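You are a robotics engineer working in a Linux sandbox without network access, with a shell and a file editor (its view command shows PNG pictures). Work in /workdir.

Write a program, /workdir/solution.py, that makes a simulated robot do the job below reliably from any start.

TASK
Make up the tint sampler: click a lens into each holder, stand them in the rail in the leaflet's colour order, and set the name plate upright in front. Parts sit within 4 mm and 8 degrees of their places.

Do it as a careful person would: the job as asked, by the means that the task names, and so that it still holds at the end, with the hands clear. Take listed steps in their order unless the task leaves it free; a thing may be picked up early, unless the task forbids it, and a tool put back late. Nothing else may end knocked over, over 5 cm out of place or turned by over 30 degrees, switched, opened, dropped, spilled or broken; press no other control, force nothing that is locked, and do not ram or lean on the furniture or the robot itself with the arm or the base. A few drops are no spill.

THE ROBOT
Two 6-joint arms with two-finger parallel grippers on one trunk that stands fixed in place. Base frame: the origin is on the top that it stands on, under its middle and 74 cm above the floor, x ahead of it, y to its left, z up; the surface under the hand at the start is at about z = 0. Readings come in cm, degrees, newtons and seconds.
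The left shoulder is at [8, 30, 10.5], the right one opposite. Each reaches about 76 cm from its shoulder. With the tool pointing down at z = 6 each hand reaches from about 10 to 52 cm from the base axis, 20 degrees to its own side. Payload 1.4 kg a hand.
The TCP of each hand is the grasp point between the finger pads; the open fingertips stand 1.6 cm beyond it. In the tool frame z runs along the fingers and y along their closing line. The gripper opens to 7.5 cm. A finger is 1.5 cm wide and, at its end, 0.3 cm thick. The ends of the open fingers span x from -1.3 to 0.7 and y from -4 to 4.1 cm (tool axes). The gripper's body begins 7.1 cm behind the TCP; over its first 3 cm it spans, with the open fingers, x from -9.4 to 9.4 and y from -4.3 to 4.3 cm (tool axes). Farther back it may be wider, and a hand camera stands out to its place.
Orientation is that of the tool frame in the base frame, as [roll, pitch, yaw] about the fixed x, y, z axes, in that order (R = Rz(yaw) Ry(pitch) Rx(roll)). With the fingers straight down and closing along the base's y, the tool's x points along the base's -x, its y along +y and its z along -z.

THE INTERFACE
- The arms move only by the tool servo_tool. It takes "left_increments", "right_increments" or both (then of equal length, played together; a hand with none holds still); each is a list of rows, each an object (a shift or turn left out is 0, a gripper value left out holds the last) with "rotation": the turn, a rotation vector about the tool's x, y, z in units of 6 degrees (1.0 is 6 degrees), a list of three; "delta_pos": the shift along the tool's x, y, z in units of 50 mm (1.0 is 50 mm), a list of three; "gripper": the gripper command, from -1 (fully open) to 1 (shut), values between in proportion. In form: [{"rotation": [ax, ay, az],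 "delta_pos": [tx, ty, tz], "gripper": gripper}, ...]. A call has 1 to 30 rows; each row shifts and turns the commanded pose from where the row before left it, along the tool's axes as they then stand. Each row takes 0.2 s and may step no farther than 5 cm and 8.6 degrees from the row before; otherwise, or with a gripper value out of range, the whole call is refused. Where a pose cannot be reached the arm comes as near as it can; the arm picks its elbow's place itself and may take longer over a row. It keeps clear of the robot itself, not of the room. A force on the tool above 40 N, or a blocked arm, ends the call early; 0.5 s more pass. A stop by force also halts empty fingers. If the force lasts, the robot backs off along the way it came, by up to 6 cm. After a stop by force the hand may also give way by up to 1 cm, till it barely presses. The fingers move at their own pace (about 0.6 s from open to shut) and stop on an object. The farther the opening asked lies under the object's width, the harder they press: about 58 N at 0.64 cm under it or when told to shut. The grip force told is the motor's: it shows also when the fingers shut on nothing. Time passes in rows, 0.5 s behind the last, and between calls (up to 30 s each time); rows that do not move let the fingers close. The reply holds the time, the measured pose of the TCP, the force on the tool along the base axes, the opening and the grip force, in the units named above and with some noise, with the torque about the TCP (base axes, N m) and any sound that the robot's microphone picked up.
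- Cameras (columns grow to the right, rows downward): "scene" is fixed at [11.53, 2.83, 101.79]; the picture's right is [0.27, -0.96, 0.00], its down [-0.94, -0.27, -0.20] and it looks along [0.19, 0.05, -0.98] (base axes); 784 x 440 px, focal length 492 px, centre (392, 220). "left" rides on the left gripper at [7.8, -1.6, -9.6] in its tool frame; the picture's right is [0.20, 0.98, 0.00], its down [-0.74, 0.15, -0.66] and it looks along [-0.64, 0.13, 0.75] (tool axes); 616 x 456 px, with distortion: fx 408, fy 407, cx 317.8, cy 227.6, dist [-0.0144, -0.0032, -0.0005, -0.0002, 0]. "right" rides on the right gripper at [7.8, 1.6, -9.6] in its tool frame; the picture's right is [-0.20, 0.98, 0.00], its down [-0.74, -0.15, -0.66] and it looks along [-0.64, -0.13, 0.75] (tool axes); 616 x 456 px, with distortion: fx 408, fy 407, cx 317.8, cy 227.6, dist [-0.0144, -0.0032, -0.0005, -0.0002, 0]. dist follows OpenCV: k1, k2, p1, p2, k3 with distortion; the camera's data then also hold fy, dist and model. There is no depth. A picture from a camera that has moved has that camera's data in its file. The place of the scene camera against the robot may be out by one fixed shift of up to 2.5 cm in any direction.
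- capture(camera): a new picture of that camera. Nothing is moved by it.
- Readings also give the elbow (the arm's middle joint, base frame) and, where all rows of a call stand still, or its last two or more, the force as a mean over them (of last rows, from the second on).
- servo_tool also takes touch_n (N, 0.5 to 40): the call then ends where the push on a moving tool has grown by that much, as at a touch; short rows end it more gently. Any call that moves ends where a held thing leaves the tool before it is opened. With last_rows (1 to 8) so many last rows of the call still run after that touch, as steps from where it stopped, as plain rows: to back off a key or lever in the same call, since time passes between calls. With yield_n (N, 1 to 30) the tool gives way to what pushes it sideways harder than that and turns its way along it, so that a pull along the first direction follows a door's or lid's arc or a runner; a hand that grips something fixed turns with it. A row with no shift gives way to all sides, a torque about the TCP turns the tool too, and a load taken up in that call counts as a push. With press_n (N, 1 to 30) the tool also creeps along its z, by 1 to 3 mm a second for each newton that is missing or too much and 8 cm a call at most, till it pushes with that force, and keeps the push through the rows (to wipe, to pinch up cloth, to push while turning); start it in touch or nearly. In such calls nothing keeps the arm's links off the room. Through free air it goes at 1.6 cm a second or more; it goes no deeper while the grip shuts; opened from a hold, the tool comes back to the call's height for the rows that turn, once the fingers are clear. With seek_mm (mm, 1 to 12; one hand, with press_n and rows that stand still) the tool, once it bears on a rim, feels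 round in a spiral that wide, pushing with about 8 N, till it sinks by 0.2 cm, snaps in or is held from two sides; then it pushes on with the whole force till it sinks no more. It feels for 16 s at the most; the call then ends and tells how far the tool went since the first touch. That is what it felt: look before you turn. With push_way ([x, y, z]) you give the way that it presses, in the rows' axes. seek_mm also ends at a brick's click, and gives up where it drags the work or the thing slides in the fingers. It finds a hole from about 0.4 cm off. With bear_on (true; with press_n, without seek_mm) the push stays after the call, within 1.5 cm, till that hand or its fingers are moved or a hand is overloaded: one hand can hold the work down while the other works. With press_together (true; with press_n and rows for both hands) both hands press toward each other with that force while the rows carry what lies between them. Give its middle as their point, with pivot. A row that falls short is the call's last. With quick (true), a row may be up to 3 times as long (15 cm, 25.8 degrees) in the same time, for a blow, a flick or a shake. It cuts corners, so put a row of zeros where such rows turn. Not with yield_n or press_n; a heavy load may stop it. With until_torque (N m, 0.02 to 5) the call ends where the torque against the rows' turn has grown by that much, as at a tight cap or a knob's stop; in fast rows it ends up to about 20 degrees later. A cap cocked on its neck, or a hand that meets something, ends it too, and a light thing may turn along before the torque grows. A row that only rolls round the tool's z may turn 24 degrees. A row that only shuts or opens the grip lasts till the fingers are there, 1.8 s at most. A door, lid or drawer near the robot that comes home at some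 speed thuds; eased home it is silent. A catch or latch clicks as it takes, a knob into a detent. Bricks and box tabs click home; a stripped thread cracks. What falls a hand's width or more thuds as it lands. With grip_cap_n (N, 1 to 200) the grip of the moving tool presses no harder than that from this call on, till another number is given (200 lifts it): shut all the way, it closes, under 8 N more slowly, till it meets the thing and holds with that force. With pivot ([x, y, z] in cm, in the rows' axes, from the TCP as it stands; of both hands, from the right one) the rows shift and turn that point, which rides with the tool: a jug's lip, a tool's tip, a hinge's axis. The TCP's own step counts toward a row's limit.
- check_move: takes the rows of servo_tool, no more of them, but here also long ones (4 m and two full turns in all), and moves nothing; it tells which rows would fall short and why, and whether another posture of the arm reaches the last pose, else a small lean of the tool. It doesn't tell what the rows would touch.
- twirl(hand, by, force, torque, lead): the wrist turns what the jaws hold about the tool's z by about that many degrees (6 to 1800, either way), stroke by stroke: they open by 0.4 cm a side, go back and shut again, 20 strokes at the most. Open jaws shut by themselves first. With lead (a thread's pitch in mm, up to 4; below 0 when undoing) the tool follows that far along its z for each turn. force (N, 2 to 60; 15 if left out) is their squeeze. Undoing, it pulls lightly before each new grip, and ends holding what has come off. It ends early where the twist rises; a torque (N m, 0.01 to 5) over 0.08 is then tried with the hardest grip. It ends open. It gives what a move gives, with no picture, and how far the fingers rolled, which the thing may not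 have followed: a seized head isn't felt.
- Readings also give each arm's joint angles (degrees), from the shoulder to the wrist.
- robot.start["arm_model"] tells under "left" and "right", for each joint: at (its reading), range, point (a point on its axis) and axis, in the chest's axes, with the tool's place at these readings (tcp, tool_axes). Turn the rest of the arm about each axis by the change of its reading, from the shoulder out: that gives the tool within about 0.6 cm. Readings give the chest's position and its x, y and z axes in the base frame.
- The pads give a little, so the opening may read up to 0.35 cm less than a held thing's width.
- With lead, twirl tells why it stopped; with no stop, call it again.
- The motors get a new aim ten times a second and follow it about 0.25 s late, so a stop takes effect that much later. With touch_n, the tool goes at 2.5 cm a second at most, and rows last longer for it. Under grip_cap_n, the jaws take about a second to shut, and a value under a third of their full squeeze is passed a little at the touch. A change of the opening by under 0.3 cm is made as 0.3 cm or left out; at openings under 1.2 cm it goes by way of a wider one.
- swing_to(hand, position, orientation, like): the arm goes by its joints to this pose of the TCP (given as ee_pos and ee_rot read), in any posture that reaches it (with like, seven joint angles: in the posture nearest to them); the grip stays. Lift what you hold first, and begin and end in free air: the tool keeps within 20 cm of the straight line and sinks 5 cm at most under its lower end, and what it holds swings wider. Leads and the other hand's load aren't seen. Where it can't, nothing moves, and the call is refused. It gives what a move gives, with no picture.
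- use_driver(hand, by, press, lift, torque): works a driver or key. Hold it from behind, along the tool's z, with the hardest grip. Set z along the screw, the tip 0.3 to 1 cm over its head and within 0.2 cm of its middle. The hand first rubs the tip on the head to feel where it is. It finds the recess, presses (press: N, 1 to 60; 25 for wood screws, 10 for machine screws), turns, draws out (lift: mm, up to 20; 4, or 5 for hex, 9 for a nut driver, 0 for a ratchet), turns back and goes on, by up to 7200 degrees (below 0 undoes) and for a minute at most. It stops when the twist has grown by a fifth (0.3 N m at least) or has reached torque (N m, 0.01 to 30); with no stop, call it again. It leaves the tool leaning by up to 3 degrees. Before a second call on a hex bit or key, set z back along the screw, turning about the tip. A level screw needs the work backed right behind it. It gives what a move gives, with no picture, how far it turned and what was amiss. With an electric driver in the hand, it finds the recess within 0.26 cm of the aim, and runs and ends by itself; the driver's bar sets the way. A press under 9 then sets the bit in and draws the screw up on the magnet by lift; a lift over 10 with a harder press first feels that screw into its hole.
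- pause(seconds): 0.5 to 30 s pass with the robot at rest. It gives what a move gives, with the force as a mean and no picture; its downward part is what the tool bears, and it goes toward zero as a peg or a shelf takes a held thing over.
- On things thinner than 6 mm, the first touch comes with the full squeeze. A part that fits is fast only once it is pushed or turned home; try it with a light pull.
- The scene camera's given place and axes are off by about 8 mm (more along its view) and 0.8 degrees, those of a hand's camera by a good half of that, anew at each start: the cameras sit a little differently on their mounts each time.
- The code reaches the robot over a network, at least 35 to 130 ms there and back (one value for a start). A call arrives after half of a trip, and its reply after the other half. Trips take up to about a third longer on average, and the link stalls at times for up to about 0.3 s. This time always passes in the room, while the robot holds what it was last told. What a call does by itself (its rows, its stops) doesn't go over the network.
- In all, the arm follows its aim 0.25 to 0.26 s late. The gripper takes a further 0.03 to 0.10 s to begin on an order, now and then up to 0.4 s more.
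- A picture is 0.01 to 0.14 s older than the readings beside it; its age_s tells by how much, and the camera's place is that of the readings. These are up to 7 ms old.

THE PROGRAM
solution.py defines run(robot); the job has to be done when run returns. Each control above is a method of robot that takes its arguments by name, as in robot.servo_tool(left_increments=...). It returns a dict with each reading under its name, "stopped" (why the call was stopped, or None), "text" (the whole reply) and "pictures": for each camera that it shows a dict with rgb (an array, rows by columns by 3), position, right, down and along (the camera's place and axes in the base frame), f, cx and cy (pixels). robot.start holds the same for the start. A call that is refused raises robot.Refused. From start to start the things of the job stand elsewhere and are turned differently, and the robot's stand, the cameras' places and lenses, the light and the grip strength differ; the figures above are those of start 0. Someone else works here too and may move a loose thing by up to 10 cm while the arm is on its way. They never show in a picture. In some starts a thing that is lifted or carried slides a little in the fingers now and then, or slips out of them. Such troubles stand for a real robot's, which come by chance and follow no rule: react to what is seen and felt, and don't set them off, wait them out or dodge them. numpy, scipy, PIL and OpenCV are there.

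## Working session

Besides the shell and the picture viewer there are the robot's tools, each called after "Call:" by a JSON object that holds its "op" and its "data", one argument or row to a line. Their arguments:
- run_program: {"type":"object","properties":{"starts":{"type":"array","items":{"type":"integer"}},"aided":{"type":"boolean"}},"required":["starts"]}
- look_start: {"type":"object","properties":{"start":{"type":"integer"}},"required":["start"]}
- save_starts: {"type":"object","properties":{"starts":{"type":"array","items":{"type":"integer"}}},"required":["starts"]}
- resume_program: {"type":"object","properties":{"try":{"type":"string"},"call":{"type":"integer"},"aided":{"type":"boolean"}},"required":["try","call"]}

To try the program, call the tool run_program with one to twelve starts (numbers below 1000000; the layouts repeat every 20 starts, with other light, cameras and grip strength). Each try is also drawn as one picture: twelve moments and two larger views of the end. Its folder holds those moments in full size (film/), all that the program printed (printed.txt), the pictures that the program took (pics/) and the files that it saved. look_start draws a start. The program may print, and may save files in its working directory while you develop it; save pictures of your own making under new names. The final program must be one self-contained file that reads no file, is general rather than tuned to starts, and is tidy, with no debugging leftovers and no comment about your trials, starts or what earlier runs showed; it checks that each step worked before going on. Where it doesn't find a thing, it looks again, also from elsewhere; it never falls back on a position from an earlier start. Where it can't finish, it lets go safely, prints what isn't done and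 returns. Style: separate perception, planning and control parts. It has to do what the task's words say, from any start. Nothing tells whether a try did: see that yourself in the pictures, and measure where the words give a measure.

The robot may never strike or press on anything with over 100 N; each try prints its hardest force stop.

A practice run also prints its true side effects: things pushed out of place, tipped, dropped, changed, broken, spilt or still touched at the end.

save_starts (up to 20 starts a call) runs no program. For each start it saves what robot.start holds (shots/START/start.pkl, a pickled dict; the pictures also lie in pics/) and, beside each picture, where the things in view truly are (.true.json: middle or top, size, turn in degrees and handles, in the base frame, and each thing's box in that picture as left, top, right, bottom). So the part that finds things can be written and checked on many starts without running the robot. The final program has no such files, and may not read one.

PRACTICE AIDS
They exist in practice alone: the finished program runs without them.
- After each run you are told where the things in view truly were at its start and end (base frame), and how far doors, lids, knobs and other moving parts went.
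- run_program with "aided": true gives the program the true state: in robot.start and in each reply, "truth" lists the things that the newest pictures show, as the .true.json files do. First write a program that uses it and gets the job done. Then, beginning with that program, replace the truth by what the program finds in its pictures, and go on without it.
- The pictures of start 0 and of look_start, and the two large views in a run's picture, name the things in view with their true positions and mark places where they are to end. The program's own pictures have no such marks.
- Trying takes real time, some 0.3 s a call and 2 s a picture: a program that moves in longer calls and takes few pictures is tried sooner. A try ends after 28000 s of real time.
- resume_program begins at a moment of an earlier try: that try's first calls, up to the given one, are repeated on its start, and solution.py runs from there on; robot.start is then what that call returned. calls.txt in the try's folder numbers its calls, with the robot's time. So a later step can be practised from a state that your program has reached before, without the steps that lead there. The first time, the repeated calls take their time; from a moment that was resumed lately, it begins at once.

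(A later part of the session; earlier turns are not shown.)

Call:
{"op": "run_program", "data": {
  "starts": [1000,1001,1002,1003,1004,1005,1006,1007,1008,1009]
}}

```text
start 1000: the program ran to its end; ended at 842 s after 538 calls; force stops 0; side effects: none; picture: runs/033_start1000/film.png
truly, at the start (base frame, cm): black lens holder middle [28.7, 32.1, 1.3], turned -87.0 degrees; black lens holder middle [28.7, 24.0, 1.3], turned -94.0 degrees; black lens holder middle [28.7, 15.3, 1.3], turned -88.0 degrees; black lens holder middle [28.7, 7.0, 1.3], turned -90.0 degrees; black lens holder middle [28.7, -1.3, 1.3], turned -93.0 degrees; black lens holder middle [28.7, -10.0, 1.3], turned -86.0 degrees; cream name plate middle [28.5, -27.5, 2.6], turned 0.0 degrees; yellow lens middle [46.0, 41.5, 2.3], turned -90.0 degrees; orange lens middle [46.0, -20.0, 2.3], turned -90.0 degrees; pink lens middle [38.5, 34.0, 2.3], turned -90.0 degrees; purple lens middle [38.5, -27.5, 2.3], turned -90.0 degrees; blue lens middle [46.0, 34.0, 2.3], turned -90.0 degrees; green lens middle [38.5, -20.0, 2.3], turned -90.0 degrees; grey lens middle [38.5, 41.5, 2.3], turned -90.0 degrees; oak sample stand middle [43.5, 7.0, 3.5], turned -90.0 degrees; lens sample board middle [36.0, 7.0, 1.1], turned -90.0 degrees
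truly, at the end (base frame, cm): black lens holder middle [46.5, 1.2, 7.4], turned -90.0 degrees; black lens holder middle [46.5, 12.8, 7.4], turned -90.0 degrees; black lens holder middle [46.5, 24.4, 7.4], turned -90.0 degrees; black lens holder middle [46.5, -10.4, 7.4], turned -90.0 degrees; black lens holder middle [46.5, 18.6, 7.4], turned -90.0 degrees; black lens holder middle [46.5, -4.6, 7.4], turned -90.0 degrees; black lens holder middle [46.5, 7.0, 7.4], turned -90.0 degrees; cream name plate middle [39.5, 7.0, 4.2], turned 90.0 degrees; yellow lens middle [48.2, 24.4, 9.5], turned -126.0 degrees; orange lens middle [48.2, 18.6, 9.5], turned -61.0 degrees; pink lens middle [48.2, 12.8, 9.5], turned -101.0 degrees; purple lens middle [48.2, 7.0, 9.5], turned -74.0 degrees; blue lens middle [48.2, 1.2, 9.5], turned -90.0 degrees; green lens middle [48.2, -4.6, 9.5], turned -77.0 degrees; grey lens middle [48.2, -10.4, 9.5], turned -142.0 degrees; lens sample board middle [36.0, 7.0, 1.1], turned -90.0 degrees
The tint sampler is made up.

start 1001: the program ran to its end; ended at 921 s after 570 calls; force stops 0; side effects: none; picture: runs/033_start1001/film.png
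truly, at the start (base frame, cm): black lens holder middle [28.7, 22.1, 1.3], turned -87.0 degrees; black lens holder middle [28.7, 14.0, 1.3], turned -94.0 degrees; black lens holder middle [28.7, 5.3, 1.3], turned -88.0 degrees; black lens holder middle [28.7, -3.0, 1.3], turned -90.0 degrees; black lens holder middle [28.7, -11.3, 1.3], turned -93.0 degrees; black lens holder middle [28.7, -20.0, 1.3], turned -86.0 degrees; black lens holder middle [28.7, -28.1, 1.3], turned -92.0 degrees; cream name plate middle [28.5, -37.5, 2.6], turned 0.0 degrees; yellow lens middle [46.0, 31.5, 2.3], turned -90.0 degrees; orange lens middle [46.0, -30.0, 2.3], turned -90.0 degrees; pink lens middle [38.5, 24.0, 2.3], turned -90.0 degrees; purple lens middle [38.5, -37.5, 2.3], turned -90.0 degrees; blue lens middle [46.0, 24.0, 2.3], turned -90.0 degrees; green lens middle [38.5, -30.0, 2.3], turned -90.0 degrees; grey lens middle [38.5, 31.5, 2.3], turned -90.0 degrees; oak sample stand middle [43.5, -3.0, 3.5], turned -90.0 degrees
truly, at the end (base frame, cm): black lens holder middle [46.5, 14.4, 7.4], turned -90.0 degrees; black lens holder middle [46.5, 2.8, 7.4], turned -90.0 degrees; black lens holder middle [46.5, -20.4, 7.4], turned -90.0 degrees; black lens holder middle [46.5, -8.8, 7.4], turned -90.0 degrees; black lens holder middle [46.5, -3.0, 7.4], turned -90.0 degrees; black lens holder middle [46.5, 8.6, 7.4], turned -90.0 degrees; black lens holder middle [46.5, -14.6, 7.4], turned -90.0 degrees; cream name plate middle [39.5, -3.0, 4.2], turned 90.0 degrees; yellow lens middle [48.2, 14.4, 9.5], turned -108.0 degrees; orange lens middle [48.2, 8.6, 9.5], turned -76.0 degrees; pink lens middle [48.2, 2.8, 9.5], turned -105.0 degrees; purple lens middle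 [48.2, -3.0, 9.5], turned -47.0 degrees; blue lens middle [48.2, -8.8, 9.5], turned -127.0 degrees; green lens middle [48.2, -14.6, 9.5], turned -86.0 degrees; grey lens middle [48.2, -20.4, 9.5], turned -132.0 degrees; lens sample board middle [36.0, -3.0, 1.1], turned -90.0 degrees
The tint sampler is made up.

start 1002: the program ran to its end; ended at 900 s after 577 calls; force stops 0; side effects: none; picture: runs/033_start1002/film.png
truly, at the start (base frame, cm): black lens holder middle [28.7, 22.1, 1.3], turned -87.0 degrees; black lens holder middle [28.7, 14.0, 1.3], turned -94.0 degrees; black lens holder middle [28.7, 5.3, 1.3], turned -88.0 degrees; black lens holder middle [28.7, -3.0, 1.3], turned -90.0 degrees; black lens holder middle [28.7, -11.3, 1.3], turned -93.0 degrees; black lens holder middle [28.7, -20.0, 1.3], turned -86.0 degrees; black lens holder middle [28.7, -28.1, 1.3], turned -92.0 degrees; cream name plate middle [28.5, -37.5, 2.6], turned 0.0 degrees; yellow lens middle [46.0, 31.5, 2.3], turned -90.0 degrees; orange lens middle [46.0, -30.0, 2.3], turned -90.0 degrees; pink lens middle [38.5, 24.0, 2.3], turned -90.0 degrees; purple lens middle [38.5, -37.5, 2.3], turned -90.0 degrees; blue lens middle [46.0, 24.0, 2.3], turned -90.0 degrees; green lens middle [38.5, -30.0, 2.3], turned -90.0 degrees; grey lens middle [38.5, 31.5, 2.3], turned -90.0 degrees; oak sample stand middle [43.5, -3.0, 3.5], turned -90.0 degrees
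truly, at the end (base frame, cm): black lens holder middle [46.5, 14.4, 7.4], turned -90.0 degrees; black lens holder middle [46.5, 2.8, 7.4], turned -90.0 degrees; black lens holder middle [46.5, -20.4, 7.4], turned -90.0 degrees; black lens holder middle [46.5, -8.8, 7.4], turned -90.0 degrees; black lens holder middle [46.5, 8.6, 7.4], turned -90.0 degrees; black lens holder middle [46.5, -14.6, 7.4], turned -90.0 degrees; black lens holder middle [46.5, -3.0, 7.4], turned -90.0 degrees; cream name plate middle [39.5, -3.1, 4.2], turned 90.0 degrees; yellow lens middle [48.3, 14.4, 9.5], turned -104.0 degrees; orange lens middle [48.3, 8.7, 9.5], turned -58.0 degrees; pink lens middle [48.3, 2.8, 9.5], turned -102.0 degrees; purple lens middle [48.3, -3.0, 9.5], turned -77.0 degrees; blue lens middle [48.3, -8.8, 9.5], turned -125.0 degrees; green lens middle [48.3, -14.6, 9.5], turned -76.0 degrees; grey lens middle [48.3, -20.4, 9.5], turned -130.0 degrees; lens sample board middle [36.0, -3.0, 1.1], turned -90.0 degrees
Trouble: the holder has slid in the fingers.
The tint sampler is made up.

start 1003: the program ran to its end; ended at 900 s after 587 calls; force stops 0; side effects: none; picture: runs/033_start1003/film.png
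truly, at the start (base frame, cm): black lens holder middle [23.7, 27.1, 1.3], turned -87.0 degrees; black lens holder middle [23.7, 19.0, 1.3], turned -94.0 degrees; black lens holder middle [23.7, 10.3, 1.3], turned -88.0 degrees; black lens holder middle [23.7, 2.0, 1.3], turned -90.0 degrees; black lens holder middle [23.7, -6.3, 1.3], turned -93.0 degrees; black lens holder middle [23.7, -23.1, 1.3], turned -92.0 degrees; cream name plate middle [23.5, -32.5, 2.6], turned 0.0 degrees; yellow lens middle [41.0, 36.5, 2.3], turned -90.0 degrees; orange lens middle [41.0, -25.0, 2.3], turned -90.0 degrees; pink lens middle [33.5, 29.0, 2.3], turned -90.0 degrees; purple lens middle [33.5, -32.5, 2.3], turned -90.0 degrees; blue lens middle [41.0, 29.0, 2.3], turned -90.0 degrees; green lens middle [33.5, -25.0, 2.3], turned -90.0 degrees; grey lens middle [33.5, 36.5, 2.3], turned -90.0 degrees; tint sampler leaflet middle [58.6, 11.5, 13.3], turned -93.0 degrees; oak sample stand middle [38.5, 2.0, 3.5], turned -90.0 degrees
truly, at the end (base frame, cm): black lens holder middle [41.5, 7.8, 7.4], turned -90.0 degrees; black lens holder middle [41.5, 19.4, 7.4], turned -90.0 degrees; black lens holder middle [41.5, -3.8, 7.4], turned -90.0 degrees; black lens holder middle [41.5, -15.4, 7.4], turned -90.0 degrees; black lens holder middle [41.5, 13.6, 7.4], turned -90.0 degrees; black lens holder middle [41.5, -9.6, 7.4], turned -90.0 degrees; black lens holder middle [41.5, 2.0, 7.4], turned -90.0 degrees; cream name plate middle [34.5, 2.1, 4.2], turned 90.0 degrees; yellow lens middle [43.3, 19.4, 9.5], turned -117.0 degrees; orange lens middle [43.3, 13.6, 9.5], turned -56.0 degrees; pink lens middle [43.3, 7.8, 9.5], turned -96.0 degrees; purple lens middle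 [43.3, 2.0, 9.5], turned -71.0 degrees; blue lens middle [43.3, -3.8, 9.5], turned -125.0 degrees; green lens middle [43.3, -9.6, 9.5], turned -74.0 degrees; grey lens middle [43.3, -15.4, 9.5], turned -150.0 degrees; lens sample board middle [31.0, 2.0, 1.1], turned -90.0 degrees
The tint sampler is made up.

start 1004: the program ran to its end; ended at 978 s after 615 calls; force stops 0; side effects: none; picture: runs/033_start1004/film.png
truly, at the start (base frame, cm): black lens holder middle [28.7, 27.1, 1.3], turned -87.0 degrees; black lens holder middle [28.7, 19.0, 1.3], turned -94.0 degrees; black lens holder middle [28.7, 10.3, 1.3], turned -88.0 degrees; black lens holder middle [28.7, -6.3, 1.3], turned -93.0 degrees; black lens holder middle [28.7, -15.0, 1.3], turned -86.0 degrees; black lens holder middle [28.7, -23.1, 1.3], turned -92.0 degrees; cream name plate middle [28.5, -32.5, 2.6], turned 0.0 degrees; yellow lens middle [46.0, 36.5, 2.3], turned -90.0 degrees; orange lens middle [46.0, -25.0, 2.3], turned -90.0 degrees; pink lens middle [38.5, 29.0, 2.3], turned -90.0 degrees; purple lens middle [38.5, -32.5, 2.3], turned -90.0 degrees; blue lens middle [46.0, 29.0, 2.3], turned -90.0 degrees; green lens middle [38.5, -25.0, 2.3], turned -90.0 degrees; grey lens middle [38.5, 36.5, 2.3], turned -90.0 degrees; oak sample stand middle [43.5, 2.0, 3.5], turned -90.0 degrees; lens sample board middle [36.0, 2.0, 1.1], turned -90.0 degrees
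truly, at the end (base frame, cm): black lens holder middle [46.5, -3.8, 7.4], turned -90.0 degrees; black lens holder middle [46.5, 7.8, 7.4], turned -90.0 degrees; black lens holder middle [46.5, 19.4, 7.4], turned -90.0 degrees; black lens holder middle [46.5, -15.4, 7.4], turned -90.0 degrees; black lens holder middle [46.5, 13.6, 7.4], turned -90.0 degrees; black lens holder middle [46.5, 2.0, 7.4], turned -90.0 degrees; black lens holder middle [46.5, -9.6, 7.4], turned -90.0 degrees; cream name plate middle [39.6, 1.9, 4.2], turned 90.0 degrees; yellow lens middle [48.3, 19.4, 9.5], turned -170.0 degrees; orange lens middle [48.3, 13.6, 9.5], turned -63.0 degrees; pink lens middle [48.3, 7.8, 9.5], turned -105.0 degrees; purple lens middle [48.3, 2.0, 9.5], turned -66.0 degrees; blue lens middle [48.2, -3.8, 9.5], turned -96.0 degrees; green lens middle [48.2, -9.6, 9.5], turned -84.0 degrees; grey lens middle [48.2, -15.4, 9.5], turned -144.0 degrees; lens sample board middle [36.0, 2.0, 1.1], turned -90.0 degrees
The tint sampler is made up.

start 1005: the program ran to its end; ended at 895 s after 562 calls; force stops 0; side effects: none; picture: runs/033_start1005/film.png
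truly, at the start (base frame, cm): black lens holder middle [23.7, 12.1, 1.3], turned -87.0 degrees; black lens holder middle [25.2, -4.3, 1.3], turned 91.0 degrees; black lens holder middle [23.9, -13.0, 1.3], turned 86.0 degrees; black lens holder middle [23.7, -21.3, 1.3], turned -93.0 degrees; black lens holder middle [23.7, -30.0, 1.3], turned -86.0 degrees; black lens holder middle [23.7, -38.1, 1.3], turned -92.0 degrees; cream name plate middle [23.5, -47.5, 2.6], turned 0.0 degrees; yellow lens middle [41.0, 21.5, 2.3], turned -90.0 degrees; orange lens middle [41.0, -40.0, 2.3], turned -90.0 degrees; purple lens middle [33.5, -47.5, 2.3], turned -90.0 degrees; blue lens middle [41.0, 14.0, 2.3], turned -90.0 degrees; green lens middle [33.5, -40.0, 2.3], turned -90.0 degrees; oak sample stand middle [38.5, -13.0, 3.5], turned -90.0 degrees; lens sample board middle [31.0, -13.0, 1.1], turned -90.0 degrees; tint sampler leaflet middle [60.2, -8.1, 13.3], turned -90.0 degrees
truly, at the end (base frame, cm): black lens holder middle [41.5, 4.4, 7.4], turned -90.0 degrees; black lens holder middle [41.5, -30.4, 7.4], turned -90.0 degrees; black lens holder middle [41.5, -7.2, 7.4], turned -90.0 degrees; black lens holder middle [41.5, -18.8, 7.4], turned -90.0 degrees; black lens holder middle [41.5, -24.6, 7.4], turned -90.0 degrees; black lens holder middle [41.5, -13.0, 7.4], turned -90.0 degrees; black lens holder middle [41.5, -1.4, 7.4], turned -90.0 degrees; cream name plate middle [34.5, -13.0, 4.2], turned 90.0 degrees; yellow lens middle [43.2, 4.4, 9.5], turned -114.0 degrees; orange lens middle [43.2, -1.4, 9.5], turned -94.0 degrees; pink lens middle [43.2, -7.2, 9.5], turned 63.0 degrees; purple lens middle [43.2, -13.0, 9.5], turned -70.0 degrees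; blue lens middle [43.2, -18.8, 9.5], turned 56.0 degrees; green lens middle [43.2, -24.6, 9.5], turned -56.0 degrees; grey lens middle [43.2, -30.4, 9.5], turned -114.0 degrees; lens sample board middle [31.0, -13.0, 1.1], turned -90.0 degrees
The tint sampler is made up.

start 1006: the program ran to its end; ended at 894 s after 568 calls; force stops 0; side effects: none; picture: runs/033_start1006/film.png
truly, at the start (base frame, cm): black lens holder middle [23.7, 27.1, 1.3], turned -87.0 degrees; black lens holder middle [23.7, 19.0, 1.3], turned -94.0 degrees; black lens holder middle [23.7, 10.3, 1.3], turned -88.0 degrees; black lens holder middle [23.7, 2.0, 1.3], turned -90.0 degrees; black lens holder middle [23.7, -15.0, 1.3], turned -86.0 degrees; black lens holder middle [25.2, -24.7, 1.3], turned -117.0 degrees; cream name plate middle [23.5, -32.5, 2.6], turned 0.0 degrees; yellow lens middle [41.0, 36.5, 2.3], turned -90.0 degrees; orange lens middle [41.0, -25.0, 2.3], turned -90.0 degrees; pink lens middle [33.5, 29.0, 2.3], turned -90.0 degrees; purple lens middle [33.5, -32.5, 2.3], turned -90.0 degrees; blue lens middle [41.0, 29.0, 2.3], turned -90.0 degrees; green lens middle [33.5, -25.0, 2.3], turned -90.0 degrees; grey lens middle [33.5, 36.5, 2.3], turned -90.0 degrees; oak sample stand middle [38.5, 2.0, 3.5], turned -90.0 degrees; tint sampler leaflet middle [58.0, 6.5, 13.3], turned -90.0 degrees
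truly, at the end (base frame, cm): black lens holder middle [41.5, 19.4, 7.4], turned -90.0 degrees; black lens holder middle [41.5, 7.8, 7.4], turned -90.0 degrees; black lens holder middle [41.5, -3.8, 7.4], turned -90.0 degrees; black lens holder middle [41.5, -15.4, 7.4], turned -90.0 degrees; black lens holder middle [41.5, 13.6, 7.4], turned -90.0 degrees; black lens holder middle [41.5, -9.6, 7.4], turned -90.0 degrees; black lens holder middle [41.5, 2.0, 7.4], turned -90.0 degrees; cream name plate middle [34.5, 1.9, 4.2], turned 90.0 degrees; yellow lens middle [43.3, 19.4, 9.5], turned -106.0 degrees; orange lens middle [43.3, 13.6, 9.5], turned -56.0 degrees; pink lens middle [43.3, 7.8, 9.5], turned -107.0 degrees; purple lens middle [43.3, 2.0, 9.5], turned -56.0 degrees; blue lens middle [43.3, -3.8, 9.5], turned -126.0 degrees; green lens middle [43.3, -9.6, 9.5], turned -74.0 degrees; grey lens middle [43.3, -15.4, 9.5], turned -151.0 degrees; lens sample board middle [31.0, 2.0, 1.1], turned -90.0 degrees
The tint sampler is made up.

start 1007: the program ran to its end; ended at 1082 s after 642 calls; force stops 0; side effects: none; picture: runs/033_start1007/film.png
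truly, at the start (base frame, cm): black lens holder middle [23.7, 32.1, 1.3], turned -87.0 degrees; black lens holder middle [23.7, 24.0, 1.3], turned -94.0 degrees; black lens holder middle [23.7, 15.3, 1.3], turned -88.0 degrees; black lens holder middle [23.7, 7.0, 1.3], turned -90.0 degrees; black lens holder middle [23.7, -1.3, 1.3], turned -93.0 degrees; black lens holder middle [23.7, -10.0, 1.3], turned -86.0 degrees; black lens holder middle [23.7, -18.1, 1.3], turned -92.0 degrees; cream name plate middle [23.5, -27.5, 2.6], turned 0.0 degrees; yellow lens middle [41.0, 41.5, 2.3], turned -90.0 degrees; orange lens middle [41.0, -20.0, 2.3], turned -90.0 degrees; pink lens middle [33.5, 34.0, 2.3], turned -90.0 degrees; purple lens middle [33.5, -27.5, 2.3], turned -90.0 degrees; blue lens middle [41.0, 34.0, 2.3], turned -90.0 degrees; green lens middle [33.5, -20.0, 2.3], turned -90.0 degrees; grey lens middle [33.5, 41.5, 2.3], turned -90.0 degrees; oak sample stand middle [38.5, 7.0, 3.5], turned -90.0 degrees
truly, at the end (base frame, cm): black lens holder middle [41.5, 1.2, 7.4], turned -90.0 degrees; black lens holder middle [41.5, 12.8, 7.4], turned -90.0 degrees; black lens holder middle [41.5, 24.4, 7.4], turned -90.0 degrees; black lens holder middle [41.5, -10.4, 7.4], turned -90.0 degrees; black lens holder middle [41.5, 18.6, 7.4], turned -90.0 degrees; black lens holder middle [41.5, 7.0, 7.4], turned -90.0 degrees; black lens holder middle [41.5, -4.6, 7.4], turned -90.0 degrees; cream name plate middle [34.5, 7.0, 4.2], turned 90.0 degrees; yellow lens middle [43.2, 24.4, 9.5], turned -137.0 degrees; orange lens middle [43.2, 18.6, 9.5], turned -57.0 degrees; pink lens middle [43.2, 12.8, 9.5], turned -106.0 degrees; purple lens middle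 [43.2, 7.0, 9.5], turned -63.0 degrees; blue lens middle [43.2, 1.2, 9.5], turned -93.0 degrees; green lens middle [43.2, -4.6, 9.5], turned -82.0 degrees; grey lens middle [43.2, -10.4, 9.5], turned -156.0 degrees; lens sample board middle [31.0, 7.0, 1.1], turned -90.0 degrees
Trouble: the left arm stopped: stopped in row 4 (left hand): the held thing left the tool; the commanded pose is now the measured one.
The tint sampler is made up.

start 1008: the program ran to its end; ended at 1085 s after 703 calls; force stops 0; side effects: none; picture: runs/033_start1008/film.png
truly, at the start (base frame, cm): black lens holder middle [28.7, 27.1, 1.3], turned -87.0 degrees; black lens holder middle [28.7, 19.0, 1.3], turned -94.0 degrees; black lens holder middle [28.7, 10.3, 1.3], turned -88.0 degrees; black lens holder middle [28.7, 2.0, 1.3], turned -90.0 degrees; black lens holder middle [30.4, -13.9, 1.3], turned 94.0 degrees; black lens holder middle [28.7, -23.1, 1.3], turned -92.0 degrees; cream name plate middle [28.5, -32.5, 2.6], turned 0.0 degrees; yellow lens middle [46.0, 36.5, 2.3], turned -90.0 degrees; orange lens middle [46.0, -25.0, 2.3], turned -90.0 degrees; pink lens middle [38.5, 29.0, 2.3], turned -90.0 degrees; purple lens middle [38.5, -32.5, 2.3], turned -90.0 degrees; blue lens middle [46.0, 29.0, 2.3], turned -90.0 degrees; green lens middle [38.5, -25.0, 2.3], turned -90.0 degrees; grey lens middle [38.5, 36.5, 2.3], turned -90.0 degrees; oak sample stand middle [43.5, 2.0, 3.5], turned -90.0 degrees; lens sample board middle [36.0, 2.0, 1.1], turned -90.0 degrees
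truly, at the end (base frame, cm): black lens holder middle [46.5, -3.8, 7.4], turned -90.0 degrees; black lens holder middle [46.5, 7.8, 7.4], turned -90.0 degrees; black lens holder middle [46.5, 19.4, 7.4], turned -90.0 degrees; black lens holder middle [46.5, -15.4, 7.4], turned -90.0 degrees; black lens holder middle [46.5, 13.6, 7.4], turned -90.0 degrees; black lens holder middle [46.5, 2.0, 7.4], turned -90.0 degrees; black lens holder middle [46.5, -9.6, 7.4], turned -90.0 degrees; cream name plate middle [39.5, 1.9, 4.2], turned 90.0 degrees; yellow lens middle [48.3, 19.4, 9.5], turned -134.0 degrees; orange lens middle [48.3, 13.6, 9.5], turned -61.0 degrees; pink lens middle [48.3, 7.8, 9.5], turned -105.0 degrees; purple lens middle [48.3, 2.0, 9.5], turned 118.0 degrees; blue lens middle [48.3, -3.8, 9.5], turned -96.0 degrees; green lens middle [48.3, -9.6, 9.5], turned -84.0 degrees; grey lens middle [48.3, -15.4, 9.5], turned -144.0 degrees; lens sample board middle [36.0, 2.0, 1.1], turned -90.0 degrees
Trouble: the holder does not go into its slot.
Trouble: the holder does not go into its slot.
Trouble: the holder does not go into its slot.
Trouble: the holder has slid in the fingers.
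Trouble: the name plate does not go into its slot.
The tint sampler is made up.

start 1009: the program ran to its end; ended at 980 s after 627 calls; force stops 0; side effects: none; picture: runs/033_start1009/film.png
truly, at the start (base frame, cm): black lens holder middle [23.7, 12.1, 1.3], turned -87.0 degrees; black lens holder middle [23.7, 4.0, 1.3], turned -94.0 degrees; black lens holder middle [23.7, -13.0, 1.3], turned -90.0 degrees; black lens holder middle [23.8, -20.4, 1.3], turned 82.0 degrees; black lens holder middle [23.7, -30.0, 1.3], turned -86.0 degrees; black lens holder middle [23.7, -38.1, 1.3], turned -92.0 degrees; cream name plate middle [23.5, -47.5, 2.6], turned 0.0 degrees; yellow lens middle [41.0, 21.5, 2.3], turned -90.0 degrees; orange lens middle [41.0, -40.0, 2.3], turned -90.0 degrees; purple lens middle [33.5, -47.5, 2.3], turned -90.0 degrees; blue lens middle [41.0, 14.0, 2.3], turned -90.0 degrees; green lens middle [33.5, -40.0, 2.3], turned -90.0 degrees; grey lens middle [33.5, 21.5, 2.3], turned -90.0 degrees; oak sample stand middle [38.5, -13.0, 3.5], turned -90.0 degrees; lens sample board middle [31.0, -13.0, 1.1], turned -90.0 degrees; tint sampler leaflet middle [60.6, -16.9, 13.3], turned -93.0 degrees
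truly, at the end (base frame, cm): black lens holder middle [41.5, 4.4, 7.4], turned -90.0 degrees; black lens holder middle [41.5, -7.2, 7.4], turned -90.0 degrees; black lens holder middle [41.6, -30.4, 7.4], turned -90.0 degrees; black lens holder middle [41.5, -18.8, 7.4], turned -90.0 degrees; black lens holder middle [41.5, -1.4, 7.4], turned -90.0 degrees; black lens holder middle [41.6, -24.6, 7.4], turned -90.0 degrees; black lens holder middle [41.5, -13.0, 7.4], turned -90.0 degrees; cream name plate middle [34.5, -12.9, 4.2], turned 90.0 degrees; yellow lens middle [43.3, 4.4, 9.5], turned -114.0 degrees; orange lens middle [43.3, -1.4, 9.5], turned 113.0 degrees; pink lens middle [43.3, -7.2, 9.5], turned -104.0 degrees; purple lens middle [43.3, -13.0, 9.5], turned -79.0 degrees; blue lens middle [43.3, -18.8, 9.5], turned -122.0 degrees; green lens middle [43.3, -24.6, 9.5], turned -77.0 degrees; grey lens middle [43.3, -30.4, 9.5], turned -127.0 degrees; lens sample board middle [31.0, -13.0, 1.1], turned -90.0 degrees
The tint sampler is made up.
```

View /workdir/runs/033_start1008/film.png

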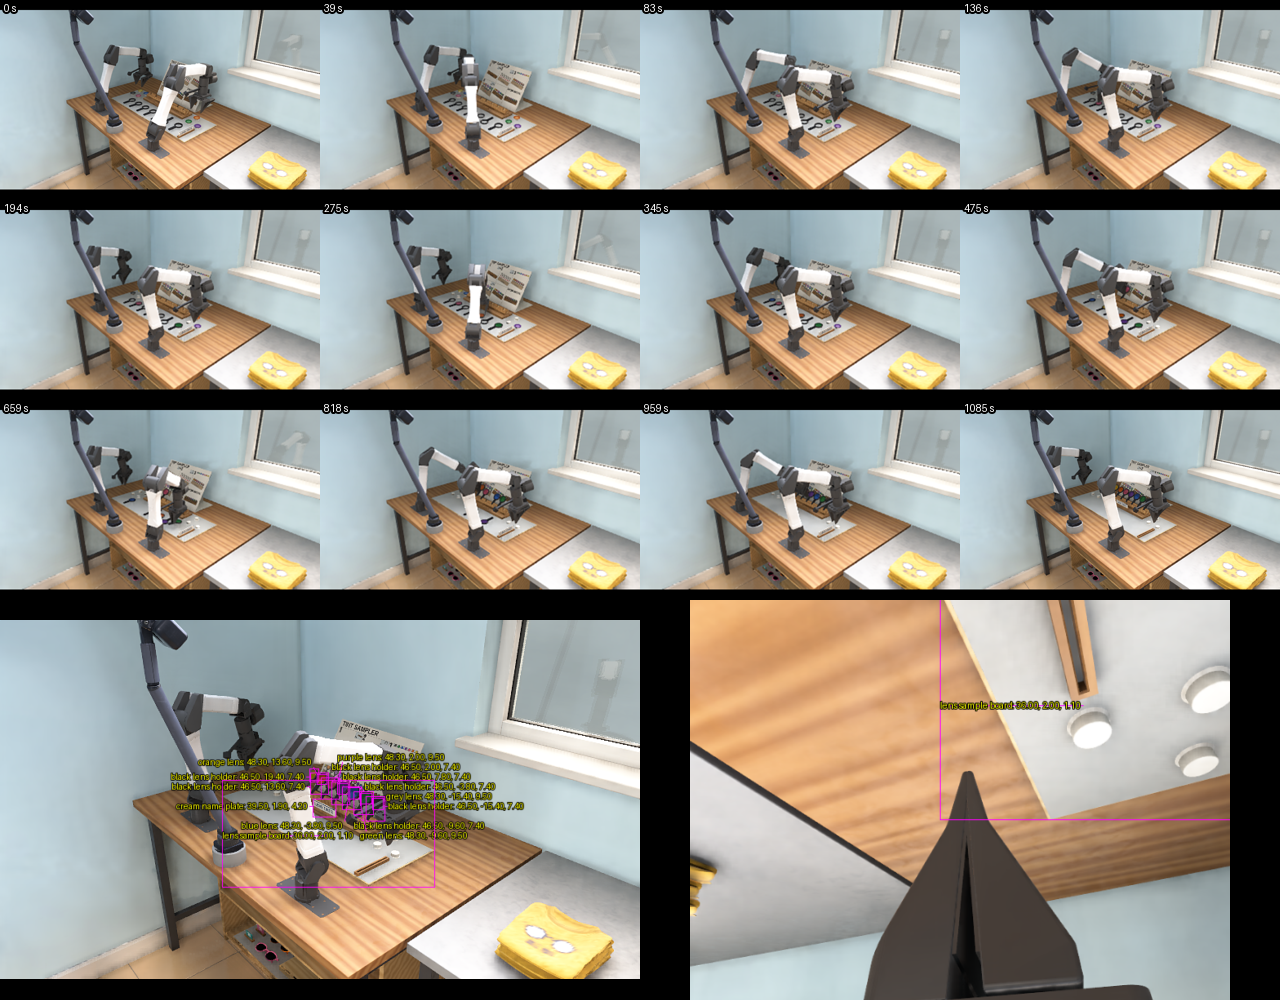

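```bash
cd /workdir; cp solution.py bak032/solution_033.py; ls runs/033_start1007 | head; grep -n -i -E "left the tool|thud" runs/033_start100*/calls.txt | cut -c1-260 | head; head -3 runs/033_start1007/calls.txt | cut -c1-300; cat runs/033_start1008/printed.txt
```

```text
calls.txt
film
film.png
pics
printed.txt
solution.py
1 0.9 s servo_tool
2 2.1 s servo_tool
3 2.3 s capture
Trouble: the holder does not go into its slot.
Trouble: the holder does not go into its slot.
Trouble: the holder does not go into its slot.
Trouble: the holder has slid in the fingers.
Trouble: the name plate does not go into its slot.
The tint sampler is made up.
```

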